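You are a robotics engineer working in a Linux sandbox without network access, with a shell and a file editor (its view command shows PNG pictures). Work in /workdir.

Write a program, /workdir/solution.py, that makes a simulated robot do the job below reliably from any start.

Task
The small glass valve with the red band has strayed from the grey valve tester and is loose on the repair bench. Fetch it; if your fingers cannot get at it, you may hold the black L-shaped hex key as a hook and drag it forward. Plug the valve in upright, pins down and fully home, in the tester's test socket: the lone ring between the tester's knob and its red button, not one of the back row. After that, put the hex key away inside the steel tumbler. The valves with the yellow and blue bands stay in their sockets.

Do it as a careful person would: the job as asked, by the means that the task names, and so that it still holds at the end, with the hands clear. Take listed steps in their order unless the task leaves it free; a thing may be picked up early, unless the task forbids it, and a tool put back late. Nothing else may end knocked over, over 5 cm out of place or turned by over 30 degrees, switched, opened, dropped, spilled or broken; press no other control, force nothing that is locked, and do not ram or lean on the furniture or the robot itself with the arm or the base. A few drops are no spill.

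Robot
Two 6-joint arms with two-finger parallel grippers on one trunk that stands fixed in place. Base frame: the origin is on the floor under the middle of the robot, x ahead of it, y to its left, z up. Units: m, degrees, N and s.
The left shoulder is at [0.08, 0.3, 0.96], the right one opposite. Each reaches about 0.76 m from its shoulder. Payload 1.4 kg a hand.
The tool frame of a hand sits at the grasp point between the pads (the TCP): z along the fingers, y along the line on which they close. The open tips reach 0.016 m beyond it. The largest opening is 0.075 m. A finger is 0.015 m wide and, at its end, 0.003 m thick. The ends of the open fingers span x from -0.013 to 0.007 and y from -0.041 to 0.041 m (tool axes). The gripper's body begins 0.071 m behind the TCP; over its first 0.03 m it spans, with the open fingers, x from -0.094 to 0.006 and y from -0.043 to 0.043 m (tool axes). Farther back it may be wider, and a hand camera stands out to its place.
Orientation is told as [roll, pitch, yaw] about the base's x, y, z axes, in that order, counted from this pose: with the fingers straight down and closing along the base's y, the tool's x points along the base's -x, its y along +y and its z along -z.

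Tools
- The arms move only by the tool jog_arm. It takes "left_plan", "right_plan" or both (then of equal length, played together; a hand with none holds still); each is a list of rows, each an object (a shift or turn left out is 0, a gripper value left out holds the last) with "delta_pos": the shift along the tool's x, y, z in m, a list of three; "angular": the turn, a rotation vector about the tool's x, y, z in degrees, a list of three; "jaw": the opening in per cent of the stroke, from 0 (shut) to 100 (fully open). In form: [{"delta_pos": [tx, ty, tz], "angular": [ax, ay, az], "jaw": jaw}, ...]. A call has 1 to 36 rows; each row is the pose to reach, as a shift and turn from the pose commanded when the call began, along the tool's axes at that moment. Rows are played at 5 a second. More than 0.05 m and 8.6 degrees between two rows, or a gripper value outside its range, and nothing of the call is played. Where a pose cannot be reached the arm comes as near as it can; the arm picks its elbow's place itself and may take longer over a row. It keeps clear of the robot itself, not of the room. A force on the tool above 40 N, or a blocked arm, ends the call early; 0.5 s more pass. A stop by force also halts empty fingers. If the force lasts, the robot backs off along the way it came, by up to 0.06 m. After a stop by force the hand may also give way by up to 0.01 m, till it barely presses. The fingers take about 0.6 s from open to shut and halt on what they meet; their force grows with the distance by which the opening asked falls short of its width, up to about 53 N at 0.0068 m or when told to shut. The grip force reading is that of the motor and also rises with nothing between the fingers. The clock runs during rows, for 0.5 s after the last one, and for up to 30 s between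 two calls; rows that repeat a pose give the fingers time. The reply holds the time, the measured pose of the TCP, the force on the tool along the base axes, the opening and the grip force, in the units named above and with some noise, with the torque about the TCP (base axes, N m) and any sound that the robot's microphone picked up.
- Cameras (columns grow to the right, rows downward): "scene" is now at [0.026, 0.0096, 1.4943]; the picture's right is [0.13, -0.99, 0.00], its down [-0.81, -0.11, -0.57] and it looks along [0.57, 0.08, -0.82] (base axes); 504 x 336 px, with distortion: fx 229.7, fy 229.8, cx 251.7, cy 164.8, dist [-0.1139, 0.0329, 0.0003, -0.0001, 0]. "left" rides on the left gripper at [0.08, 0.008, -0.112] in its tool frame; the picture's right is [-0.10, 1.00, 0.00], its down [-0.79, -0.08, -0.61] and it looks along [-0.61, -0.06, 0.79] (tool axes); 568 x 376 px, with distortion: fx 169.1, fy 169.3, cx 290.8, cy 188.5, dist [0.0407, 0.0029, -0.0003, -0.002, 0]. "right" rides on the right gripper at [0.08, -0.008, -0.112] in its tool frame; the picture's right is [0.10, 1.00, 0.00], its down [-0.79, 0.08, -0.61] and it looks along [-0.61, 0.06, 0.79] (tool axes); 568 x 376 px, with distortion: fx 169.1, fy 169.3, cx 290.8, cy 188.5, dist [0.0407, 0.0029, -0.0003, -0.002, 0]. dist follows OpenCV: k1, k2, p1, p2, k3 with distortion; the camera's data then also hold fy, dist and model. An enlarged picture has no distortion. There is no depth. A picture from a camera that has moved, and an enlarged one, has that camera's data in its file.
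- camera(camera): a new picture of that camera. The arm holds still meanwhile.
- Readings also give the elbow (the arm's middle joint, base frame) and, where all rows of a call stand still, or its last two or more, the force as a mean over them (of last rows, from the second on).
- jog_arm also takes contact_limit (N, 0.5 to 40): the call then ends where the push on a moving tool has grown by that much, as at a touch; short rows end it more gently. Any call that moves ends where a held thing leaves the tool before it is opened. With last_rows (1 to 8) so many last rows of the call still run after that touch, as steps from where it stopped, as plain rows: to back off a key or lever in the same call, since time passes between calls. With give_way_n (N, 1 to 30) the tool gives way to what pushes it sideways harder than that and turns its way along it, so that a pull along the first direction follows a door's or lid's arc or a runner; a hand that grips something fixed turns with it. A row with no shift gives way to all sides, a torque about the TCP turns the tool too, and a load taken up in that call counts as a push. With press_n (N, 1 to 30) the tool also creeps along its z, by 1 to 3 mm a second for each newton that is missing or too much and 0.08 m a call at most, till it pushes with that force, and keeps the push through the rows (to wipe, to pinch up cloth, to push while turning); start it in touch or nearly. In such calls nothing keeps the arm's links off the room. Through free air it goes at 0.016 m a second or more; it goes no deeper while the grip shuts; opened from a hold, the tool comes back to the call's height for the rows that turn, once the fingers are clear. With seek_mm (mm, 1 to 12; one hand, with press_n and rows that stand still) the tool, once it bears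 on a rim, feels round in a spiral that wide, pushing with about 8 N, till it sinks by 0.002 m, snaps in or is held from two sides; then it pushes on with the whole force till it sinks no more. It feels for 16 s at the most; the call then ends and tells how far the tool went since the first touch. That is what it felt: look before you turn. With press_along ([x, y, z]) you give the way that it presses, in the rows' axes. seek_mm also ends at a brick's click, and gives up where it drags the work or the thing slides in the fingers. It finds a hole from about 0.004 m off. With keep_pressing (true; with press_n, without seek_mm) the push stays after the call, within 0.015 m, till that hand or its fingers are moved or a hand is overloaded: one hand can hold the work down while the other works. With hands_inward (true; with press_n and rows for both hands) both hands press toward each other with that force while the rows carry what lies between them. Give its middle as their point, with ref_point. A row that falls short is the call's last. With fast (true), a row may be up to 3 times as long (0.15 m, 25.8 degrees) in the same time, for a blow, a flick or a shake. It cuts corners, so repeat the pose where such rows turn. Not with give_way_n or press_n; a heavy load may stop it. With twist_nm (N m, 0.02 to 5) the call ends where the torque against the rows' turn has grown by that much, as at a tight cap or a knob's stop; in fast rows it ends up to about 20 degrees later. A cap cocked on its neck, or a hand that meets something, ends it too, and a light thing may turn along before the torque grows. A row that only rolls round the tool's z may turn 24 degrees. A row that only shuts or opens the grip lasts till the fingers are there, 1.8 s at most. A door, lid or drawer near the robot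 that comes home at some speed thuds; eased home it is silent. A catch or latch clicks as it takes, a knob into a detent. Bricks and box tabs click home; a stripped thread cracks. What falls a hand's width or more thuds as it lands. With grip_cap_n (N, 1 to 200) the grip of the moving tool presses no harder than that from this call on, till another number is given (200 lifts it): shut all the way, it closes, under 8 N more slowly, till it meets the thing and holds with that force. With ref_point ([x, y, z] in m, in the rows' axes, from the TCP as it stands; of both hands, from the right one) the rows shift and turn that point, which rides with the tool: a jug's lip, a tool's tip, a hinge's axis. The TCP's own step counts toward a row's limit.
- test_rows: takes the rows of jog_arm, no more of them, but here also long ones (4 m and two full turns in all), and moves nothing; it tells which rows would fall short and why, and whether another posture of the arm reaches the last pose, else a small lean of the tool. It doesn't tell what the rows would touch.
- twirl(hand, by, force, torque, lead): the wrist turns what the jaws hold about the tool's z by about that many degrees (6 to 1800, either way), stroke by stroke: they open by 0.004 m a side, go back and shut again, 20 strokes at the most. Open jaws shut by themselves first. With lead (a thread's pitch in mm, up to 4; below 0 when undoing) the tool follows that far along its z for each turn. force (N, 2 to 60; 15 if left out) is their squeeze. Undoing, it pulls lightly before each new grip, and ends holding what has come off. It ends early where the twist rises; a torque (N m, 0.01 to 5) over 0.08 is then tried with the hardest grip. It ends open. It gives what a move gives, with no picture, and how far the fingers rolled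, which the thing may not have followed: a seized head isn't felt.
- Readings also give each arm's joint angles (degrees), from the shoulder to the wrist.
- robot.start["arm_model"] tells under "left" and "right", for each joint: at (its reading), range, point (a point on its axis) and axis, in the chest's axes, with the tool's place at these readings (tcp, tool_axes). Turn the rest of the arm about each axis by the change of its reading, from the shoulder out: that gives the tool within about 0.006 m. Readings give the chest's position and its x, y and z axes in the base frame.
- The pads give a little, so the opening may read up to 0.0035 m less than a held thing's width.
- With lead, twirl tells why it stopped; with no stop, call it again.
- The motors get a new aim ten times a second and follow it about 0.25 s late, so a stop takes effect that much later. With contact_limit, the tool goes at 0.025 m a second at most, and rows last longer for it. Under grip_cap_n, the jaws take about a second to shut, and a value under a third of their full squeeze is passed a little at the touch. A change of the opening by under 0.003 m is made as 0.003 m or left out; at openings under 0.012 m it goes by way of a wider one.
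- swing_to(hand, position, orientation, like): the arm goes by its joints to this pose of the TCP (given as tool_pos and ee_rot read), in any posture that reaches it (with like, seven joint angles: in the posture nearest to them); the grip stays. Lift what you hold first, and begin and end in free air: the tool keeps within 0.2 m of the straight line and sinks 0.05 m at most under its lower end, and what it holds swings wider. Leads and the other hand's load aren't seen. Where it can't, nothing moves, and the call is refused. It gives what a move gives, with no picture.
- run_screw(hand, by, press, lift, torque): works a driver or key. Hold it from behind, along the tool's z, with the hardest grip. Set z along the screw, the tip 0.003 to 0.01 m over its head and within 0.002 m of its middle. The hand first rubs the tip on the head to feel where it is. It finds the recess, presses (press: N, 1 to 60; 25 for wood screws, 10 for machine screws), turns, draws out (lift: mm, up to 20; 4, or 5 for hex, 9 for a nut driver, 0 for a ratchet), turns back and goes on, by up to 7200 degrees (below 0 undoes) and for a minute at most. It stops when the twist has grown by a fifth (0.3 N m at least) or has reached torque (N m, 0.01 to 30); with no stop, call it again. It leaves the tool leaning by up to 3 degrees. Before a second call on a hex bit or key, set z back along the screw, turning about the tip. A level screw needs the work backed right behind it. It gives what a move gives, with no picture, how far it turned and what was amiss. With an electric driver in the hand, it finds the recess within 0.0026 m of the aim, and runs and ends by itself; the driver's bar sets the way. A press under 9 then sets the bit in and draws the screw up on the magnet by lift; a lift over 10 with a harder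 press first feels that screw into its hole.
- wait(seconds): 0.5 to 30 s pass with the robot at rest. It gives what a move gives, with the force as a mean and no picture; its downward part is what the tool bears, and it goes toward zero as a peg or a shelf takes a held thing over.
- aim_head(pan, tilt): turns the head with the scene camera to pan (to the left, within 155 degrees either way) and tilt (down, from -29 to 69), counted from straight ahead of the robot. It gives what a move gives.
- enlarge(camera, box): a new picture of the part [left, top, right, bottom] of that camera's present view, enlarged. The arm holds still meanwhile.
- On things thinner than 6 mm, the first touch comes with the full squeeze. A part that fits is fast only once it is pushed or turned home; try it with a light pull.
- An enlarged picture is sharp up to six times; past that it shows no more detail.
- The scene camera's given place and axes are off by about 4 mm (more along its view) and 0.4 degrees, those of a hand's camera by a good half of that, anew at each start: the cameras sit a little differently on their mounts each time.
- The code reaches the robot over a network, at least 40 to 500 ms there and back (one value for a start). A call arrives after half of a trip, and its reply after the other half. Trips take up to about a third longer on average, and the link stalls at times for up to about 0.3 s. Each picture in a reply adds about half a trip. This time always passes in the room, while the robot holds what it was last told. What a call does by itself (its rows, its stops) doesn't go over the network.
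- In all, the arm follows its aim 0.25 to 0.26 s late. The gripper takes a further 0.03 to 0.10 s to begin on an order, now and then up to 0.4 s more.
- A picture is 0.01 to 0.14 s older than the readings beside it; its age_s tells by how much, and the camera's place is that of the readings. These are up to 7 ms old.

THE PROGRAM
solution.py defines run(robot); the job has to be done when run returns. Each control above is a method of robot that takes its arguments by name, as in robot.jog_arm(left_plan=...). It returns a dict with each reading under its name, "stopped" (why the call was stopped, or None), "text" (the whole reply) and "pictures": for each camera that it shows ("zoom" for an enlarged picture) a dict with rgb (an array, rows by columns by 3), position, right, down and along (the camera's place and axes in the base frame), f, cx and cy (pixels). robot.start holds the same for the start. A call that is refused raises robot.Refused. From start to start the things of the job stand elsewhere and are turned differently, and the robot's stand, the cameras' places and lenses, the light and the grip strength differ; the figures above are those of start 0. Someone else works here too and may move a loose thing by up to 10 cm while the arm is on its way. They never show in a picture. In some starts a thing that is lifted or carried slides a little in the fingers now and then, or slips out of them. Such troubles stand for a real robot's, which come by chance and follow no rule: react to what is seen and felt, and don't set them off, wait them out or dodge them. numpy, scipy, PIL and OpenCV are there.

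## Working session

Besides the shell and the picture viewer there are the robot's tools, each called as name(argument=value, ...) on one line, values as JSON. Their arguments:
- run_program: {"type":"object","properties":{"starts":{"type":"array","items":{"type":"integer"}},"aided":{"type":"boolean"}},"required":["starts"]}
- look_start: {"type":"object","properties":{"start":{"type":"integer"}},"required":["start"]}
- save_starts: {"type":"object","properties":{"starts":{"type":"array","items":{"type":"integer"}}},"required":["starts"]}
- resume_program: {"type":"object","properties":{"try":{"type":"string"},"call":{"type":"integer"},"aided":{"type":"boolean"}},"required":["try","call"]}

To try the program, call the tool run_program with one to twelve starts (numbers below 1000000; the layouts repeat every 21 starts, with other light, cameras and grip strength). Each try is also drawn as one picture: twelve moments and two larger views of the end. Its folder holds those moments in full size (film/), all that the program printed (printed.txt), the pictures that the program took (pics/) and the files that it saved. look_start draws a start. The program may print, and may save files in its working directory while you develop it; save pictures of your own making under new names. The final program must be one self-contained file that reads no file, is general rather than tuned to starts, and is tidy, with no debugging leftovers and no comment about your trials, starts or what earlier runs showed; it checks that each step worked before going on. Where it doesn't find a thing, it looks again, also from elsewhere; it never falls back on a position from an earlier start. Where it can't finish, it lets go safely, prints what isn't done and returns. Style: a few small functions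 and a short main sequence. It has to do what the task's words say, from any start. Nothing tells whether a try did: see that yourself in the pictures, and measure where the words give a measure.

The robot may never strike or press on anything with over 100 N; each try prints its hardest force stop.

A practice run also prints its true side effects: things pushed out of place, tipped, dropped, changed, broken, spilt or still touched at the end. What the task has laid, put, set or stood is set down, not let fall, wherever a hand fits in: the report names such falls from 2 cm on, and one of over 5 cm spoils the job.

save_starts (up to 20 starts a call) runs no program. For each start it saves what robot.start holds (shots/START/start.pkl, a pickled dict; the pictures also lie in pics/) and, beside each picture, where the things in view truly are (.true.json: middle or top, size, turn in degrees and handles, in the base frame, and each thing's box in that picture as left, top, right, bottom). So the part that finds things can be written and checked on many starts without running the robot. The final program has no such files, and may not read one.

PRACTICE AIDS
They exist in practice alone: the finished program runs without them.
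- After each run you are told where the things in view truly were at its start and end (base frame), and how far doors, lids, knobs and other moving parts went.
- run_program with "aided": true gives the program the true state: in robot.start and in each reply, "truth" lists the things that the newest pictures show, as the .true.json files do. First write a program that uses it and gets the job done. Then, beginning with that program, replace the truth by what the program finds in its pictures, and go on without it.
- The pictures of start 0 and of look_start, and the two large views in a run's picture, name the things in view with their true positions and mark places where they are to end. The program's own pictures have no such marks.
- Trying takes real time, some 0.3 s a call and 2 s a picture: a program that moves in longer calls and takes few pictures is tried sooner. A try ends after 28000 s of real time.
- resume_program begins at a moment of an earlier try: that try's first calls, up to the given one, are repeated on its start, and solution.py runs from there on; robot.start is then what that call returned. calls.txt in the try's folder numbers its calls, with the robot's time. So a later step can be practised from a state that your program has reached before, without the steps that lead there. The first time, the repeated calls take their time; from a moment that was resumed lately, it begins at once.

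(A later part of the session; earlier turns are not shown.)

```bash
cd /workdir; cat src/a_geom.py src/b_view.py
```

```text
"""Plug the stray valve into the tester's test socket, then put the hex key in the tumbler.

Places are given in the tester's frame: the origin is on the panel in the middle of the test
socket, x points to the tester's back, y to its left and z up. Units: m, degrees, N.
"""
from dataclasses import dataclass

import cv2
import numpy as np
from scipy.ndimage import map_coordinates
from scipy.spatial.transform import Rotation

X, Y, Z = np.eye(3)
BENCH = -0.070                      # the bench top lies this far under the tester's panel
STROKE = 0.075                      # the jaws' largest opening


class Trouble(Exception):
    """A step did not work."""


# ---------------------------------------------------------------- geometry

def pose(turn=(0, 0, 0), shift=(0, 0, 0)):
    """4x4 transforms from rotation vectors and shifts; both may be stacked."""
    turn, shift = np.broadcast_arrays(np.radians(turn), np.asarray(shift, float))
    out = np.zeros(turn.shape[:-1] + (4, 4))
    matrices = Rotation.from_rotvec(turn.reshape(-1, 3).copy()).as_matrix()
    out[..., :3, :3] = matrices.reshape(turn.shape + (3,))
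    out[..., :3, 3], out[..., 3, 3] = shift, 1
    return out


def frame(axes, origin):
    """The transform with these three axes and this origin."""
    return pose(Rotation.from_matrix(np.transpose(axes)).as_rotvec(degrees=True), origin)


def inverse(transform):
    return np.linalg.inv(transform)


def place(transform, points):
    """Points (n x 3) carried by a transform, or by each of a stack of them."""
    return points @ np.swapaxes(transform[..., :3, :3], -1, -2) + transform[..., None, :3, 3]


def gap(start, end):
    """Shift and rotation vector, along the outer axes, from one pose to another."""
    turn = end[..., :3, :3] @ np.swapaxes(start[..., :3, :3], -1, -2)
    vectors = Rotation.from_matrix(turn.reshape(-1, 3, 3)).as_rotvec(degrees=True)
    return np.concatenate([end[..., :3, 3] - start[..., :3, 3],
                           vectors.reshape(turn.shape[:-1])], -1)


def size(vectors):
    return np.linalg.norm(vectors, axis=-1)


def about(axis, angles):
    return pose(np.multiply.outer(angles, axis))


FINGERS_DOWN = about(Y, 180)


def pointing(position, heading, lean, roll=0):
    """Tool pose whose fingers lean from straight down toward a heading."""
    return (pose(shift=position) @ about(Z, heading) @ about(-Y, lean) @ FINGERS_DOWN
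            @ about(Z, roll))


def bearing(vector):
    return np.degrees(np.arctan2(vector[..., 1], vector[..., 0]))


def circle(count):
    angles = np.arange(count) * 2 * np.pi / count
    return np.c_[np.cos(angles), np.sin(angles), np.zeros(count)]


def grid(*values):
    """Every combination of the values, one to a row."""
    return np.stack(np.meshgrid(*values, indexing="ij"), -1).reshape(-1, len(values))


def linearised(function, values):
    """A function's flattened result, and its derivatives; it has to take stacked values."""
    results = function(values + 1e-5 * np.eye(len(values) + 1, len(values), -1))
    results = results.reshape(len(results), -1)
    return results[0], (results[1:] - results[0]).T / 1e-5


def estimate(model, measured, noise, mean, spread):
    """The likeliest values, given a prior (mean, covariance) and model(values) = measured.
    Returns them with their covariance and the worst misfit in standard deviations."""
    values, measured, noise = mean, np.ravel(measured), np.ravel(noise)
    for _ in range(4):
        expected, rates = linearised(model, values)
        gain = np.linalg.solve(rates @ spread @ rates.T + np.diag(noise ** 2), rates @ spread).T
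        values = mean + gain @ (measured - expected + rates @ (values - mean))
    off = values - mean
    worst = max(np.abs((measured - expected) / noise).max(), np.abs(off / np.sqrt(np.diag(spread))).max())
    return values, spread - gain @ rates @ spread, worst


# ---------------------------------------------------------------- pictures

RED = np.float32([1, -1.5, 0.5])


def camera_pose(picture):
    return frame([picture["right"], picture["down"], picture["along"]], picture["position"])


@dataclass
class View:
    """A picture with the pose of its camera."""
    picture: dict
    pose: np.ndarray

    def __post_init__(self):
        p = self.picture
        self.rgb = p["rgb"].astype(np.float32)
        self.eye = self.pose[:3, 3]
        self.lens = np.array([[p["f"], 0, p["cx"]], [0, p.get("fy", p["f"]), p["cy"]], [0, 0, 1]])
        self.distortion = np.array(p.get("dist", np.zeros(5)), float)

    def project(self, points, camera=None):
        """Pixels of points; those behind the camera land far outside the picture."""
        camera = self.pose if camera is None else camera
        local = place(inverse(camera), np.atleast_2d(points))
        flat = np.clip(local[..., :2] / np.maximum(local[..., 2:], 1e-6), -2.5, 2.5)
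        k1, k2, p1, p2, _ = self.distortion
        r2, tangential = (flat ** 2).sum(-1, keepdims=True), np.array([p2, p1])
        flat = flat * (1 + k1 * r2 + k2 * r2 ** 2 + 2 * (flat @ tangential)[..., None])
        return (flat + r2 * tangential) * np.diag(self.lens)[:2] + self.lens[:2, 2]

    def on_level(self, pixels, height):
        """Where the rays through the pixels meet a level plane."""
        pixels = np.array(pixels, float).reshape(-1, 1, 2)
        flat = cv2.undistortPoints(pixels, self.lens, self.distortion)[:, 0]
        rays = np.c_[flat, np.ones(len(flat))] @ self.pose[:3, :3].T
        return self.eye + rays * ((height - self.eye[2]) / rays[:, 2:])

    def shows(self, pixels):
        return ((pixels > 3) & (pixels < np.array(self.rgb.shape[1::-1]) - 4)).all(-1)

    def brightness(self):
        return np.log(self.rgb[..., 0] + 15)

    def redness(self, blur=0.5):
        """About 1 on red things, about 0 on grey and on brown ones."""
        return np.log(cv2.GaussianBlur(self.rgb, (0, 0), blur) + 5) @ RED

    def scale(self, point):
        """Pixels to the metre at a point."""
        return self.lens[0, 0] / size(point - self.eye)

    def at(self, image, points):
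        """Values of an image of this view where it shows these points; nan where it doesn't."""
        pixels = self.project(points.reshape(-1, 3))
        return map_coordinates(image, pixels.T[::-1], order=1, cval=np.nan).reshape(points.shape[:-1])


class Camera:
    """One of the robot's cameras; locate(picture) tells where it truly was."""

    def __init__(self, robot, name, locate):
        self.robot, self.name, self.locate = robot, name, locate
        self.whole = None

    def look(self):
        picture = self.robot.camera(camera=self.name)["pictures"][self.name]
        self.whole = View(picture, self.locate(picture))
        return self.whole

    def zoom(self, point, width):
        """A new picture, from where the last look was taken, of about this width round a point."""
        whole = View(self.whole.picture, self.locate(self.whole.picture))
        full = np.array(whole.rgb.shape[1::-1])
        part = width * whole.lens[0, 0] / size(point - whole.eye) / full[0]
        half = full / 2 * np.clip(part, 1 / 6, 0.8)
        middle = np.clip(whole.project(point)[0], half, full - half)
        reply = self.robot.enlarge(camera=self.name, box=np.r_[middle - half, middle + half].tolist())
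        return View(reply["pictures"]["zoom"], self.locate(reply["pictures"]["zoom"]))


def sample(image, pixels):
    """Values of an image at pixels (m x n x 2)."""
    return cv2.remap(image, pixels.astype(np.float32), None, cv2.INTER_CUBIC)


def slopes(image, blur=0.8):
    smooth = cv2.GaussianBlur(image, (0, 0), blur)
    return np.stack([cv2.Scharr(smooth, -1, 1, 0), cv2.Scharr(smooth, -1, 0, 1)], -1) / 32


def blobs(mask):
    """Middles and areas of the patches in a mask."""
    _, _, stats, middles = cv2.connectedComponentsWithStats(mask.astype(np.uint8))
    return middles[1:], stats[1:, cv2.CC_STAT_AREA]


def outline_in(view, points, tangents, camera=None):
    """Pixels, normals toward the bright side, and weights of an outline's points."""
    pixels = view.project(points, camera)
    along = view.project(points + 1e-4 * tangents, camera) - pixels
    length = size(along) + 1e-12
    return pixels, along[:, ::-1] * [1, -1] / length[:, None], length / length.sum()


def match_outline(slope, pixels, normals, weights, reach):
    """The shift that lays an outline on the picture's edges, and the share of it that fits."""
    shift, pixels = np.zeros(2), pixels - 0.6 * normals       # blur makes bright things look larger
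    for span, step in ((reach, max(1, reach / 60)), (2, 0.25), (0.25, 0.0625)):
        steps = np.arange(-span, span + 1e-6, step)
        shifts = shift + grid(steps, steps)
        found = sample(slope, pixels + shifts[:, None])
        strength, across = size(found), (found * normals).sum(-1)
        best = np.argmax((across * np.abs(across) / (strength + 0.02) ** 1.5) @ weights)
        shift = shifts[best]
    return shift, ((across[best] > 0.8 * strength[best]) & (strength[best] > 0.03)) @ weights


# ---------------------------------------------------------------- the tester

def disc(radius):
    return radius * circle(24), circle(24)


def oblong(half_x, half_y):
    normals = np.repeat([X, Y, -X, -Y], 8, axis=0)
    along = np.cross(Z, normals) * np.tile(np.linspace(-0.85, 0.85, 8), 4)[:, None]
    return (normals + along) * [half_x, half_y, 0], normals


# A mark is its middle and its outlines: (shape, height of its near edge, of its far edge,
# +1 if bright inside or -1 if dark).
RING = [(disc(0.0117), 0.002, 0.003, 1), (disc(0.0093), 0.003, 0.0025, -1)]
MARKS = {"meter": ([0.105, -0.0995, 0], [(oblong(0.026, 0.0423), 0.0057, 0.002, 1)]),
         "button": ([-0.005, -0.09, 0], [(disc(0.0087), 0.0054, 0.0067, 1)]),
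         "knob": ([0, 0.095, 0], [(disc(0.0087), 0.0183, 0.0194, 1)]),
         "socket": ([0, 0, 0], RING),
         "spare": ([0.115, 0.12, 0], RING)}


def mark_outline(name, eye):
    middle, outlines = MARKS[name]
    points, tangents = [], []
    for (edge, normals), near, far, sign in outlines:
        facing = ((eye - middle - edge) * normals).sum(1) > 0
        points.append(middle + edge + np.outer(np.where(facing, near, far), Z))
        tangents.append(sign * np.cross(Z, normals))
    return np.vstack(points), np.vstack(tangents)


def register(view, camera, mean, spread):
    """Correct an estimate (mean, covariance) so that the tester's marks fall where the picture
    shows them; camera(values) is the camera's pose. Also returns the names of the marks seen."""
    slope, values, doubt, seen, worst = slopes(view.brightness()), mean, spread, {}, 0

    def pixels_of(points):
        return lambda values: view.project(points, camera(values))

    for name in 2 * list(MARKS):
        at = camera(values)
        points, tangents = mark_outline(name, at[:3, 3])
        middle = points.mean(0)
        pixel, rates = linearised(pixels_of(middle), values)
        if not view.shows(pixel):
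            continue
        reach = min(80, 3 + 3 * np.sqrt(np.linalg.eigvalsh(rates @ doubt @ rates.T)[1]))
        shift, share = match_outline(slope, *outline_in(view, points, tangents, at), reach)
        if share > 0.7:
            noise = 0.3 + 0.0002 * view.lens[0, 0] / size(middle - at[:3, 3])
            seen[name] = middle, pixel + shift, [noise] * 2
            middles, pixels, noises = map(np.array, zip(*seen.values()))
            values, doubt, worst = estimate(pixels_of(middles), pixels, noises, mean, spread)
    return (values, doubt, list(seen)) if worst < 4 else (mean, spread, [])


def guess_tester(view):
    """Rough pose of the tester: a red button with a bright meter and knob on a dark panel."""
    spots, areas = blobs(view.redness() > 0.4)
    spots = spots[(areas > 2) & (areas < 120)]
    if not len(spots):
        return None
    meter = grid([0.09, 0.105, 0.12], [-0.13, -0.1, -0.07], [0])
    panel = np.r_[grid([-0.04, 0.04], [-0.21, -0.14, -0.04, 0.04, 0.13], [0]),
                  grid([0.08, 0.13], [-0.19, -0.17, -0.03], [0])]
    probes = np.r_[meter, [[0, 0.095, 0.019]], panel]
    buttons = np.vstack([view.on_level(spots, z) for z in np.arange(0.75, 1.05, 0.02)])
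    poses = (pose(shift=buttons)[:, None] @ about(Z, np.arange(-120, 120, 2))
             @ pose(shift=[0.005, 0.09, -0.006])).reshape(-1, 4, 4)
    light = view.at(view.brightness(), place(poses, probes))
    scores = light[:, :9].mean(1) + 0.5 * light[:, 9] - 1.5 * np.maximum(light[:, 10:], 3.5).mean(1)
    scores = np.nan_to_num(scores - light[:, 10:].std(1), nan=-99)
    return poses[np.argmax(scores)]


def locate_tester(view, rough):
    """The tester's pose from its marks, or None if they are not there."""
    def camera(values):
        return pose(values[..., :1] * Z, values[..., 1:]) @ inverse(rough) @ view.pose

    values, _, seen = register(view, camera, np.zeros(4), np.diag([2, 0.01, 0.01, 0.015]) ** 2)
    return view.pose @ inverse(camera(values)) if len(seen) >= 4 else None
```

```bash
cd /workdir; cat src/c_arm.py src/d_find.py
```

```text
# ---------------------------------------------------------------- the arms

SHOULDER_DOWN = np.eye(6)[1]        # this joint alone lowers the hand nearly straight


class Chain:
    """An arm's kinematics as its readings tell them, in the base frame."""
    JOINTS = [0, 1, 3, 4, 5, 6]

    def __init__(self, start, side):
        model, chest = start["arm_model"][side], np.array(start["chest position"])
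        self.home, limits, points, axes = (np.array(model[key], float)[self.JOINTS]
                                           for key in ("at", "range", "point", "axis"))
        self.low, self.high = limits.T
        self.points, self.axes = points + chest, axes / size(axes)[:, None]
        self.tool = frame(model["tool_axes"], model["tcp"] + chest)
        self.twists = np.zeros((6, 4, 4))
        self.twists[:, :3, :3] = np.cross(np.eye(3), self.axes[:, None])
        self.twists[:, :3, 3] = np.cross(self.points, self.axes)
        self.leftward = np.sign(axes[0, 2])

    def links(self, joints):
        """How each link is displaced from where it was at the start."""
        angles = np.radians(joints - self.home)[..., None, None]
        links = np.eye(4) + np.sin(angles) * self.twists + (1 - np.cos(angles)) * (self.twists @ self.twists)
        for joint in range(1, 6):
            links[..., joint, :, :] = links[..., joint - 1, :, :] @ links[..., joint, :, :]
        return links

    def forward(self, joints):
        return self.links(joints)[..., 5, :, :] @ self.tool

    def solve(self, goals, seed=None):
        """Joint angles for one or many tool poses, and whether they reach them."""
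        joints = np.zeros(goals.shape[:-2] + (6,)) + ([0, 40, 80, 30, 90, 0] if seed is None else seed)
        if seed is None:
            joints[..., 0] = self.leftward * bearing(goals[..., :3, 3] - self.points[0])
        for _ in range(25):
            links = self.links(joints)
            at = links[..., 5, :, :] @ self.tool
            error = gap(at, goals) * np.repeat([1000, 3], 3)
            if np.abs(error).max(initial=0) < 0.01:
                break
            axes = (links[..., :3, :3] @ self.axes[..., None])[..., 0]
            levers = at[..., None, :3, 3] - place(links, self.points[:, None])[..., 0, :]
            rates = np.concatenate([np.radians(1000 * np.cross(axes, levers)), 3 * axes], -1)
            normal = rates @ np.swapaxes(rates, -1, -2) + 0.02 * np.eye(6)
            step = np.linalg.solve(normal, rates @ error[..., None])[..., 0]
            step *= 25 / np.maximum(np.abs(step).max(-1, keepdims=True), 25)
            joints = np.clip(joints + step, self.low + [0, 0, 20, 0, 0, 0], self.high)
        return joints, size(error) < 0.5

    def leeway(self, joints):
        """Degrees to the nearest joint limit; a nearly straight elbow counts as one."""
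        return np.minimum(joints - self.low - [0, 0, 25, 0, 0, 0], self.high - joints).min(-1)


class Arm:
    """One arm, with an estimate of how its true pose differs from its readings."""
    # Joint offsets, turn and shift of the shoulder, turn and shift of the camera on its mount.
    DOUBT = np.r_[[4] * 6, [1.5] * 3, [0.02] * 3, [0.25] * 3, [0.0025] * 3]
    DRIFT = np.r_[[0.05] * 6, [0.02] * 3, [0.0003] * 3, [0] * 6]
    WIGGLE = np.outer(np.linspace(2, 0, 16) * (-1) ** np.arange(16), [0.3, 1, -1, -0.7, 0.45, 0.4])

    def __init__(self, robot, side):
        self.robot, self.side, self.chain = robot, side, Chain(robot.start, side)
        self.errors, self.spread = np.zeros(18), np.diag(self.DOUBT ** 2)
        self.base, self.calibrated, self.marks_seen, self.sounds = np.eye(4), False, [], ""
        self.camera = Camera(robot, side, lambda picture: self.camera_at(picture, self.errors))
        self.mount = inverse(self.chain.tool) @ camera_pose(robot.start["pictures"][side])
        self.thing, self.hold = None, None          # what it holds, and the tool's pose on that
        self.read(robot.start)
        self.commanded = self.joints

    def read(self, reply):
        def reading(name):
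            return np.array(reply[f"{self.side}_{name}"])

        turn = Rotation.from_euler("xyz", reading("ee_rot"), degrees=True).as_rotvec(degrees=True)
        told = pose(turn, reading("tool_pos")) @ FINGERS_DOWN
        self.joints = self.chain.solve(told, reading("joint angles")[Chain.JOINTS])[0]
        self.opening, self.stopped = float(reading("gripper_width")), reply["stopped"]
        self.sounds += f" {reply.get('heard', '')}"

    @property
    def load(self):
        """Points of what it holds, in the tool's frame."""
        return place(inverse(self.hold), self.thing.body) if self.thing else np.zeros((0, 3))

    def mounting(self, errors):
        shoulder = self.chain.points[0]
        return self.base @ pose(errors[..., 6:9], shoulder + errors[..., 9:12]) @ pose(shift=-shoulder)

    def shoulder(self):
        return place(self.base, self.chain.points[:1])[0]

    def tool(self, joints=None, errors=None):
        """True pose of the tool in the tester's frame."""
        joints = self.joints if joints is None else joints
        errors = self.errors if errors is None else errors
        return self.mounting(errors) @ self.chain.forward(joints + errors[..., :6])

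    def solve(self, goals, seed=None):
        """Readings at which the tool truly has these poses, and whether they can be reached."""
        joints, reached = self.chain.solve(inverse(self.mounting(self.errors)) @ goals, seed)
        joints = joints - self.errors[:6]
        return joints, reached & (self.chain.leeway(joints) > 2)

    def reach(self, goal, seed=None):
        joints, reached = self.solve(goal, seed)
        if not np.all(reached):
            raise Trouble(f"the {self.side} arm does not reach")
        return joints

    def camera_at(self, picture, errors):
        on_hand = inverse(self.chain.forward(self.joints)) @ camera_pose(picture)
        return self.tool(errors=errors) @ on_hand @ pose(errors[..., 12:15], errors[..., 15:])

    def correct(self, view):
        """Refine the estimate by the tester's marks in a fresh view; returns the view, corrected."""
        self.errors, self.spread, self.marks_seen = register(
            view, lambda errors: self.camera_at(view.picture, errors),
            self.errors, self.spread + np.diag(self.DRIFT ** 2))
        return View(view.picture, self.camera.locate(view.picture))

    def look(self):
        return self.correct(self.camera.look())

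    def play(self, path, jaw=None, **options):
        """Command these joint angles one after the other."""
        steps = gap(np.eye(4), inverse(self.chain.forward(self.commanded)) @ self.chain.forward(np.array(path)))
        rows = [{"delta_pos": step[:3].tolist(), "angular": step[3:].tolist()} for step in steps]
        if jaw is not None:
            rows[0]["jaw"] = 100 * min(jaw / STROKE, 1)
        self.read(self.robot.jog_arm(**{self.side + "_plan": rows}, **options))
        self.commanded, stopped = path[-1], self.stopped
        if stopped or "press_n" in options:
            self.swing(self.joints)
        if stopped:
            raise Trouble(f"the {self.side} arm stopped: {stopped}")

    def swing(self, joints):
        goal = self.chain.forward(joints)
        angles = Rotation.from_matrix((goal @ FINGERS_DOWN)[:3, :3]).as_euler("xyz", degrees=True)
        self.read(self.robot.swing_to(hand=self.side, position=goal[:3, 3].tolist(),
                                      orientation=angles.tolist(), like=np.insert(joints, 2, 0).tolist()))
        self.commanded = joints

    def go(self, *stations, pace=0.04):
        """Move straight, joint-wise, through these angles, by about this distance a row."""
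        path = [self.commanded]
        for station in stations:
            tools = self.chain.forward(np.linspace(path[-1], station, 9))
            steps = gap(tools[:-1], tools[1:])
            rows = 8 * max(size(steps[:, :3]).max() / pace, size(steps[:, 3:]).max() / 7)
            path += list(np.linspace(path[-1], station, int(rows + 0.99) + 1)[1:])
        path.append(path[-1])
        for first in range(1, len(path), 30):
            self.play(path[first:first + 30])

    def settle(self, joints):
        """Come to rest at these angles: a small, fading wiggle works the joints' friction off."""
        if np.abs(joints - self.commanded).max() > 1.5:
            self.go(joints, pace=0.012)
        self.play([joints, *(joints + self.WIGGLE)])

    def lower(self, joints):
        """From rest above these angles, go down to them by the shoulder alone."""
        self.go(joints + 0.4 * SHOULDER_DOWN, pace=0.008)
        for _ in range(2):
            short = joints[1] - self.joints[1]
            if short > 0.3:
                self.play([self.commanded + short * SHOULDER_DOWN] * 2)

    def lift(self, degrees, pace=0.015):
        self.go(self.commanded - degrees * SHOULDER_DOWN, pace=pace)

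    def set_jaws(self, opening):
        self.play([self.commanded] * 4, jaw=opening)

    def press(self, force, **options):
        """Press straight down with this force, then stop pressing."""
        down = inverse(self.tool())[:3, :3] @ -Z
        self.play([self.commanded] * 15, press_n=force, press_along=down.tolist(), **options)


# ---------------------------------------------------------------- finding the loose things
# The valve's frame has its origin at the pins' tips and z toward its top. The key's frame has
# its origin in the bend, z along the long arm and the short arm along y.

VALVE_RADIUS, BAND = 0.0107, np.array([0.0098, 0.0168])
KEY_LONG, KEY_SHORT, KEY_HALF = 0.092, 0.033, 0.0025
KEY_BODY = np.array([KEY_SHORT * Y, 0 * Z, KEY_LONG * Z])
TUMBLER_RADIUS, TUMBLER_BORE = 0.0372, 0.0315
TUMBLER_RIM, TUMBLER_FLOOR = BENCH + 0.087, BENCH + 0.005
WORK_AREA = np.array([[-0.19, -0.45], [0.19, 0.55]])


def lying(position, heading, flip=0):
    """Pose of a thing whose z lies level toward a heading; its x points down unless flipped."""
    return pose(shift=position) @ about(Z, heading) @ about(Y, 90) @ about(Z, flip)


def in_work_area(points):
    return ((points[..., :2] > WORK_AREA[0]) & (points[..., :2] < WORK_AREA[1])).all(-1)


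def on_tester(points, margin=0.0):
    return (np.abs(points[..., :2] - [0.05, -0.04]) < np.array([0.11, 0.2]) + margin).all(-1)


def bench_cells(height, step):
    cells = grid(*(np.arange(low, high, step) for low, high in WORK_AREA.T), [height])
    return cells[~on_tester(cells)]


def band_outline(eye):
    """The red band's outline as seen from a point, in the valve's frame."""
    edge = np.degrees(np.arccos(min(1, VALVE_RADIUS / size(eye[:2]))))
    arc = about(Z, bearing(eye) + edge * np.linspace(-0.8, 0.8, 10))[:, :3, 0]
    sides = about(Z, bearing(eye) + edge * np.repeat([1, -1], 6))[:, :3, 0]
    heights = np.r_[np.repeat(BAND, 10), np.tile(np.linspace(*BAND, 10)[2:-2], 2)]
    tangents = np.r_[np.cross(Z, arc), np.cross(arc, Z), np.outer(np.repeat([1, -1], 6), Z)]
    return VALVE_RADIUS * np.r_[arc, arc, sides] + np.outer(heights, Z), tangents


def band_edges(view, valve, search):
    """Points of the band's outline, with the normals and the distances along them at which the
    picture shows its edges. The band is looked for as far as search from where it should be."""
    scale = view.scale(valve[:3, 3])
    slope = slopes(view.redness(max(0.8, 0.0003 * scale)))
    points, tangents = band_outline(place(inverse(valve), view.eye[None])[0])
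    pixels, normals, weights = outline_in(view, place(valve, points), tangents @ valve[:3, :3].T)
    if search:
        pixels = pixels + match_outline(slope, pixels, normals, weights, search * scale)[0]
    steps = np.linspace(-1, 1, 41) * max(1.5, 0.001 * scale)
    across = (sample(slope, pixels[:, None] + steps[:, None] * normals[:, None]) * normals[:, None]).sum(-1)
    best = across.argmax(1)
    good = (across.max(1) > max(0.06, 0.5 * np.percentile(across.max(1), 75))) & (best % 40 > 0)
    return points[good], normals[good], ((pixels * normals).sum(-1) + steps[best])[good]


def trace_band(views, start, doubt):
    """Fit the valve's pose to the red band's edges. doubt: how far the band may be turned about,
    and shifted along, the axes of start. Returns the pose and the share of the edges seen."""
    middle, values = pose(shift=BAND.mean() * Z), np.zeros(6)

    def valve(values):
        return start @ middle @ pose(values[..., :3], values[..., 3:]) @ inverse(middle)

    def model(values):
        return np.concatenate([(view.project(place(valve(values), points)) * normals).sum(-1)
                               for view, (points, normals, _) in zip(views, edges)], -1)

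    for search in (3 * max(doubt[3:]), 0, 0):
        edges = [band_edges(view, valve(values), search) for view in views]
        shares = [len(points) / 32 for points, _, _ in edges]
        edges = [[part[:len(part) * (share > 0.4)] for part in edge] for edge, share in zip(edges, shares)]
        measured = np.concatenate([distances for _, _, distances in edges])
        if not len(measured):
            return start, 0
        noise = np.concatenate([np.full(len(edge[0]), 0.4 + 0.0002 * view.scale(start[:3, 3]))
                                for view, edge in zip(views, edges)])
        values, _, _ = estimate(model, measured, noise, np.zeros(6), np.diag(doubt) ** 2)
    return valve(values), shares


def on_socket(view):
    """The view, shifted so that the test socket falls exactly where the picture shows it."""
    outline = outline_in(view, *mark_outline("socket", view.eye))
    shift, share = match_outline(slopes(view.brightness(), 1.2), *outline, 0.003 * view.scale(0 * Z))
    x, y = view.lens[:2, 2] + shift * (share > 0.45)
    view = View(dict(view.picture, cx=x, cy=y), view.pose)
    view.share=share,shift
    return view


def red_spots(view):
    """Middles and areas of the red patches."""
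    strength = cv2.GaussianBlur(view.rgb @ RED, (0, 0), 0.8)
    spots, areas = blobs((cv2.GaussianBlur(view.redness(), (0, 0), 1) > 0.4) & (strength > 8))
    return spots[areas > 8], areas[areas > 8]


def spot_valve(camera, view):
    """The valve, standing or lying on the bench or on the tester, by its red band; or None."""
    for pixel, area in zip(*red_spots(view)):
        level = 0 if on_tester(view.on_level(pixel, 0.012)[0]) else BENCH
        spot = view.on_level(pixel, level + 0.013)[0]
        scale = size(spot - view.eye) / view.lens[0, 0]
        off_button = size(pixel - view.project(MARKS["button"][0] + 0.004 * Z)[0])
        if in_work_area(spot) and 4e-5 < area * scale ** 2 < 8e-4 and off_button * scale > 0.015:
            valve, share = fit_valve(camera.zoom(spot, 0.15), spot, level)
            if share > 0.7:
                return valve
    return None


def nearest_red(view, point):
    """The pixel in the middle of the band-sized red patch that lies nearest to a point."""
    spots, areas = red_spots(view)
    spots = spots[areas * (size(point - view.eye) / view.lens[0, 0]) ** 2 > 4e-5]
    return spots[np.argmin(size(spots - view.project(point)))] if len(spots) else None


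def fit_valve(view, spot, level):
    """Pose of a valve whose band shows near a spot, and the share of the band's edges that fit."""
    pixel = nearest_red(view, spot)
    if pixel is None:
        return None, 0
    away = (spot - view.eye) / size(spot - view.eye)
    upright = view.on_level(pixel, level + BAND.mean())[0] + 0.008 * away * [1, 1, 0] / size(away[:2])
    flat = view.on_level(pixel, level + 1.6 * VALVE_RADIUS)[0] * [1, 1, 0] + (level + VALVE_RADIUS) * Z
    starts = [(pose(shift=upright), [0.5, 0.5, 0.01, 0.004, 0.004, 0.001])]
    starts += [(lying(flat, heading), [20, 2, 0.01, 0.001, 0.004, 0.004]) for heading in range(0, 180, 30)]
    valve, share = max((trace_band(view, start @ pose(shift=-BAND.mean() * Z), doubt) for start, doubt in starts),
                       key=lambda fit: fit[1])
    if valve[2, 2] > 0.7:
        return pose(shift=valve[:3, 3] * [1, 1, 0] + level * Z), share
    ends = valve @ pose([[0, 0, 0], [180, 0, 0]], [[0, 0, 0], [0, 0, BAND.sum()]])
    probes = grid([0], [-0.017, 0, 0.017], np.linspace(0.032, 0.052, 8))
    one, glass, other = np.split(view.at(view.brightness(), place(ends, probes)), 3, -1)
    return ends[np.argmax(np.nan_to_num(np.minimum(abs(glass - one), abs(glass - other))).sum(-1))], share


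def key_score(view, light, keys):
    """How much darker than the bench beside and beyond it every stretch of these keys looks."""
    line = np.r_[np.outer(np.linspace(0.012, KEY_LONG - 0.004, 9), Z),
                 np.outer(np.linspace(0.012, KEY_SHORT - 0.004, 3), Y)]
    beside = 0.0075 * np.repeat([Y, Z], [9, 3], axis=0)
    beyond = np.array([(KEY_LONG + 0.006) * Z, (KEY_SHORT + 0.006) * Y, -0.008 * Z, -0.008 * Y])
    values = view.at(light, place(keys, np.r_[line, line + beside, line - beside, beyond]))
    middle, one, other, ends = np.split(values, [12, 24, 36], -1)
    stretches = (np.minimum(one, other) - middle).reshape(-1, 4, 3).mean(-1)
    parts = np.clip(np.c_[stretches, ends - middle[:, [8, 11, 0, 9]]], -0.2, 0.6)
    return np.nan_to_num(parts.min(-1) + parts[:, :4].mean(-1))


def polish(score, best, turns, steps):
    """Nudge a pose along the bench, and about the vertical, toward a higher score."""
    for turn, step in zip(turns, steps):
        nudges = grid(*[np.arange(-3, 4) * step] * 2, np.unique(np.arange(-2, 3) * turn))
        here = best[:3, 3]
        poses = pose(nudges[:, 2:] * Z, here + nudges * [1, 1, 0]) @ pose(shift=-here) @ best
        scores = score(poses)
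        best = poses[np.argmax(scores)]
    return best, scores.max()


def likeliest_key(view):
    """The best match for a thin dark L on the bench, and its score."""
    light, cells = cv2.GaussianBlur(view.brightness(), (0, 0), 0.7), bench_cells(BENCH + KEY_HALF, 0.003)
    around = view.at(light, cells[:, None] + 0.009 * circle(8))
    ridge = np.nan_to_num(np.minimum(around[:, :4], around[:, 4:]).max(1) - view.at(light, cells))
    cells = cells[np.argsort(-ridge)[:min(600, 1 + (ridge > 0.2).sum())]]
    headings, flips = grid(np.arange(0, 360, 6), [0, 180]).T
    keys = (lying(cells[:, None], headings, flips) @ pose(shift=-0.012 * Z)).reshape(-1, 4, 4)
    rough = keys[np.argsort(-key_score(view, light, keys))[:4]]
    return max((polish(lambda keys: key_score(view, light, keys), key, (2, 0.7), (0.0015, 0.0005))
                for key in rough), key=lambda found: found[1])


def spot_key(camera, view):
    """The key's pose on the bench, or None."""
    key, score = likeliest_key(view)
    if score > 0.55:
        key, score = likeliest_key(camera.zoom(place(key, KEY_BODY).mean(0), 0.22))
    return key if score > 0.85 else None


def likeliest_tumbler(view):
    """The best match for a shiny ring round a darker inside, and its score."""
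    slope, ring = slopes(view.brightness(), 1), circle(28)

    def score(poses):
        inner = view.project(place(poses, TUMBLER_BORE * ring - 0.0055 * Z))
        outer = view.project(place(poses, TUMBLER_RADIUS * ring - 0.002 * Z))
        normals = (np.roll(inner, 1, -2) - np.roll(inner, -1, -2))[..., ::-1] * [1, -1]
        normals /= size(normals)[..., None] + 1e-9
        inner, outer = ((found * normals).sum(-1) / (size(found) + 0.015)
                        for found in (sample(slope, inner), sample(slope, outer)))
        return (2 * inner * np.abs(inner) + outer ** 2).mean(-1) / 3

    cells = bench_cells(TUMBLER_RIM, 0.0035)
    poses = pose(shift=cells[view.shows(view.project(cells))])
    if not len(poses):
        return None, 0
    return polish(score, poses[np.argmax(score(poses))], (0, 0), (0.001, 0.0003))


def spot_tumbler(camera, view):
    """The pose of the tumbler's rim, or None."""
    rim, score = likeliest_tumbler(view)
    if score > 0.5:
        rim, score = likeliest_tumbler(camera.zoom(rim[:3, 3], 0.3))
    return rim if score > 0.55 else None
```

```bash
cd /workdir; cat src/e_plan.py src/f_things.py
```

```text
# ---------------------------------------------------------------- planning

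def block(middle, half=(0, 0), radius=0.0, top=0.0, hollow=-1.0):
    """An upright obstacle: a box with rounded edges, or a tube if it has a hollow radius."""
    return [*middle[:2], *half, radius, top, hollow]


FLOORS = [block((0, 0), (9, 9), top=BENCH), block((0.05, -0.04), (0.11, 0.2))]  # bench and panel
FITTINGS = [block(MARKS["knob"][0], radius=0.016, top=0.02),
            block((-0.003, -0.145), (0.004, 0.055), 0.012, 0.012),              # buttons and switch
            block((0.115, 0.045), (0, 0.025), 0.013, 0.062)]                    # the other valves
# Only the strip of bench in front of the tester is taken to be bare: low gear may stand beside
# the tester, tall gear farther off.
LOW_GEAR = [block((0.46, 0), (0.5, 9), top=BENCH + 0.048)]
TALL_GEAR = [block((0.7, 0), (0.5, 9), top=0.15), block((0.4, -0.8), (0.48, 0.47), top=0.07),
             block((0.4, -1.02), (0.5, 0.47), top=0.18)]


def clearance(points, blocks):
    """The least distance of a set of points (the last axis but one) from the obstacles."""
    least = np.inf
    for x, y, half_x, half_y, radius, top, hollow in blocks:
        out = np.abs(points[..., :2] - [x, y]) - [half_x, half_y]
        across = size(np.maximum(out, 0)) + np.minimum(out.max(-1), 0)
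        beside = np.maximum(across - radius, hollow - across) if hollow > 0 else across - radius
        least = np.minimum(least, np.maximum(beside, points[..., 2] - top).min(-1, initial=np.inf))
    return least


def finger_points(opening):
    """Rows of points round the fingers, from their tips to their roots."""
    tip = grid([-0.008, 0.007], opening / 2 + np.array([0, 0.003]), [0.016])
    root = grid([-0.085, 0], opening / 2 + np.array([0, 0.03]), [-0.071])
    finger = np.linspace(tip, root, 7)
    return np.concatenate([finger, finger * [1, -1, 1]], 1)


def hand_clearance(arm, tools, opening, blocks):
    """How far the hand and its camera stay from the obstacles; the fingertips are left out."""
    body = grid(np.linspace(-0.094, 0.006, 4), np.linspace(-0.045, 0.045, 4), [-0.071, -0.1])
    wrist = np.vstack([0.035 * circle(6) + [-0.044, 0, z] for z in (-0.14, -0.19)])
    camera = place(arm.mount, grid([-0.014, 0.014], [-0.014, 0.014], [-0.026, 0]))
    stalk = np.linspace(camera.mean(0), [-0.02, 0, -0.14], 5)
    fingers = finger_points(opening)
    bulk = place(tools, np.r_[body, wrist, camera, stalk, fingers[3:].reshape(-1, 3)])
    slim = place(tools, fingers[1:3].reshape(-1, 3))
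    return np.minimum(clearance(bulk, blocks + LOW_GEAR + TALL_GEAR), clearance(slim, blocks))


def rate(arm, tools, opening, blocks):
    """A merit for room and ease at each of these tool poses; -inf for impossible ones."""
    merits = np.full(len(tools), -np.inf)
    wrists = place(tools, np.array([[-0.044, 0, -0.167]]))[:, 0]
    tips = place(tools, finger_points(opening)[0])
    left = np.flatnonzero((size(wrists - arm.shoulder()) < 0.64) & (wrists[:, 2] > tools[:, 2, 3])
                          & (clearance(tips, FLOORS) > -0.004))
    room = np.minimum(hand_clearance(arm, tools[left], opening, FLOORS + blocks), clearance(tips[left], blocks))
    left, room = left[room > 0.002], room[room > 0.002]
    if len(left):
        joints, reached = arm.solve(tools[left])
        ease = -20 / np.maximum(arm.chain.leeway(joints), 2) - np.abs(joints[:, 4] - 90) / 60
        merits[left] = np.where(reached, ease - 0.02 / np.minimum(room, 0.025), -np.inf)
    return merits


@dataclass
class Choices:
    """Poses to choose from, each with a merit."""
    poses: np.ndarray
    merits: np.ndarray

    @staticmethod
    def only(one):
        return Choices(one[None], np.zeros(1))


def options(arm, thing, places, holds, blocks):
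    """Tool poses, and their merits, by the thing's place, its spin and the hold on it."""
    tools = (places.poses[:, None] @ thing.spins)[:, :, None] @ holds.poses
    merits = rate(arm, tools.reshape(-1, 4, 4), thing.gape, blocks).reshape(tools.shape[:3])
    return tools, merits + places.merits[:, None, None] + holds.merits


def best_tool(arm, thing, places, hold, blocks):
    """The best tool pose at which a thing, held so, is at one of the places."""
    tools, merits = options(arm, thing, places, Choices.only(hold), blocks)
    if np.isinf(merits.max()):
        raise Trouble(f"the {arm.side} hand has no room there with the {thing.name}")
    return tools.reshape(-1, 4, 4)[np.argmax(merits)]


def plan(arms, thing, at, targets, blocks):
    """An arm and a hold that take a thing to a target, and None. Where that can't be done well
    in one go, they take it to a resting place for a second go, which is returned instead."""
    def table(places):
        return np.array([options(arm, thing, places, thing.holds, blocks)[1].max(1) for arm in arms])

    takes, puts = table(Choices.only(at)), table(targets).max(1, keepdims=True)
    totals = takes + puts
    if totals.max() < -10:
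        free = clearance(place(thing.rests.poses, thing.body), blocks) > 0.03
        rests = table(thing.rests) + np.where(free, 0, -np.inf)[:, None]
        totals = np.concatenate([totals, takes + rests + (rests + puts).max((0, 2))[:, None] - 3], 1)
    if np.isinf(totals.max()):
        raise Trouble(f"no hand gets at the {thing.name}")
    arm, rest, hold = np.unravel_index(np.argmax(totals), totals.shape)
    return arms[arm], thing.holds.poses[hold], thing.rests.poses[rest - 1] if rest else None


def travel(arm, goal):
    """Go to these joint angles by a way that keeps the hand and its load over everything."""
    lifts = grid(*[np.arange(0, 33, 4)] * 2)
    lifts = lifts[np.argsort(lifts.sum(1), kind="stable")]
    starts, ends = (end - lift[:, None] * SHOULDER_DOWN for end, lift in zip((arm.commanded, goal), lifts.T))
    tools, everything = arm.tool(np.linspace(starts, ends, 16)), [block((0, 0), (9, 9), top=0.066)]
    tips = place(tools, np.r_[finger_points(arm.opening)[0], arm.load])
    room = np.minimum(hand_clearance(arm, tools, arm.opening, everything),
                      clearance(tips, everything + TALL_GEAR)).min(0)
    room[np.minimum(arm.chain.leeway(starts), arm.chain.leeway(ends)) < 0] = -1
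    best = np.argmax(np.minimum(room, 0.025))
    arm.go(starts[best], ends[best], goal)


def lookouts(arm):
    """Joint angles high over the bench from which the hand's camera looks down at it."""
    x, y, z, turn, lean, roll = grid([-0.2, -0.12, -0.04, 0.04], np.arange(-0.3, 0.5, 0.09), [0.14, 0.19],
                                     [-25, 0, 25], [0, 22, 44], [-70, -35, 0, 35, 70]).T
    points = np.c_[x, y, z]
    tools = pointing(points, bearing(points - arm.shoulder()) + turn, lean, roll)
    joints, reached = arm.solve(tools[hand_clearance(arm, tools, STROKE, FITTINGS) > 0.05])
    return joints[reached & (arm.chain.leeway(joints) > 8)]


def in_sight(arm, joints, points):
    """Which of the points the hand's camera would see, past its own fingers, from these angles."""
    local = place(inverse(arm.tool(joints) @ arm.mount), points)
    across, down = np.moveaxis(local[..., :2] / np.maximum(local[..., 2:], 1e-6), -1, 0)
    return (np.abs(across) < 1.4) & (-0.95 < down) & (down < np.abs(across) / 3 - 0.15) & (size(local) < 0.45)


def survey(arm, count):
    """Lookouts that together show the bench round the tester from the right and from the left,
    so that nothing stays hidden behind the gear on it."""
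    joints, cells = lookouts(arm), bench_cells(BENCH, 0.03)
    rays = (arm.tool(joints) @ arm.mount)[:, None, :3, 3] - cells
    slants = rays / size(rays)[..., None] @ np.array([[-0.1, -0.7, 0.7], [-0.1, 0.7, 0.7]]).T
    shown = in_sight(arm, joints, cells)[..., None] * np.maximum(slants, 0) ** 8
    unseen = np.exp(-size(cells - 0.1 * X) ** 2 / 0.1)[:, None] * np.ones(2)
    for _ in range(count):
        best = np.argmax((shown * unseen).sum((1, 2)))
        unseen *= 1 - shown[best]
        yield joints[best]


def spread_out(rows, count):
    """So many of the rows as differ most from each other, beginning with a middling one."""
    chosen = [np.argmin(size(rows - rows.mean(0)))] if len(rows) else []
    while len(chosen) < min(count, len(rows)):
        chosen.append(np.argmax(size(rows[:, None] - rows[chosen]).min(1)))
    return rows[chosen]


# ---------------------------------------------------------------- how the things are handled

@dataclass
class Thing:
    name: str
    spot: object                    # finds its pose in a view
    body: np.ndarray                # points that outline it
    spins: np.ndarray               # turns that leave it looking the same
    holds: Choices                  # tool poses in its frame
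    rests: Choices                  # where it may be put down between two holds
    gape: float                     # the jaws' opening on the way to it
    width: tuple                    # between these readings the jaws hold it


def the_valve():
    lean, depth = grid(np.arange(25, 100, 4), [0, 0.009]).T
    holds = pointing(0.043 * Z, 0, lean) @ pose(shift=np.outer(-depth, Z))
    rests = pose(shift=[[-0.035, 0.135, 0], [-0.035, 0.045, 0], [0.045, 0.125, 0], [0.045, 0.045, 0]])
    return Thing("valve", spot_valve, np.array([0 * Z, 0.066 * Z]), about(Z, np.arange(0, 360, 6)),
                 Choices(holds, -60 * depth - np.abs(lean - 45) / 25), Choices(rests, np.zeros(len(rests))), 0.055, (0.015, 0.025))


def the_key():
    """Pinched near one end of its long arm, with the fingers slanting toward the other, it can be
    turned on end. Pinched in the middle, it can at least be laid down in a better place."""
    pinches = np.r_[grid([KEY_LONG - 0.012], [0], [0, 10, 20, 30]), grid([0.016], [180], [0, 10, 20, 30]),
                    grid([KEY_LONG / 2], [0, 180], [-40, -20, 0])]
    along, heading, slant = np.repeat(pinches, 6, axis=0).T
    flip, tilt = np.tile(grid([0, 180], [-12, 0, 12]), (len(pinches), 1)).T
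    hands = about(X, tilt) @ pointing([0, 0, 0], heading, -slant)
    corners = place(hands, finger_points(0)[0, [0, 2]])
    lowest = corners[np.arange(len(hands)), np.argmin(corners[..., 2], axis=1)]
    holds = inverse(lying([0, 0, 0], 0, flip)) @ pose(shift=np.outer(along, X) - KEY_HALF * Z - lowest) @ hands
    y, turn, flip = grid(np.arange(-0.15, 0.3, 0.1), np.arange(0, 360, 30), [0, 180]).T
    rests = lying(np.outer(y, Y) + [-0.125, 0, BENCH + KEY_HALF], turn, flip) @ pose(shift=-KEY_BODY.max(0) / 2)
    return Thing("key", spot_key, KEY_BODY, np.eye(4)[None], Choices(holds, -heading / 360 - np.abs(tilt) / 8),
                 Choices(rests, np.zeros(len(rests))), 0.021, (0.002, 0.008))


def inside(tumbler):
    """Poses of the key on end in the tumbler, just over its floor, bend down or tip down."""
    spin, tilt, over, height = grid(np.arange(0, 360, 10), [-12, 0, 12], [0, 180], [0.005, 0.01, 0.015]).T
    middles = tumbler[:3, 3] * [1, 1, 0] + np.outer(TUMBLER_FLOOR + height + KEY_LONG / 2, Z)
    centring = pose(shift=np.outer(np.where(over, -0.007, -0.013), Y) - KEY_LONG / 2 * Z)
    poses = pose(shift=middles) @ about(Z, spin) @ about(Y, over + tilt) @ centring
    return Choices(poses, -np.abs(tilt) / 24 - 100 * height)


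VALVE, KEY = the_valve(), the_key()
SEATED = pose(shift=-0.005 * Z)     # the valve, fully home in the test socket
```

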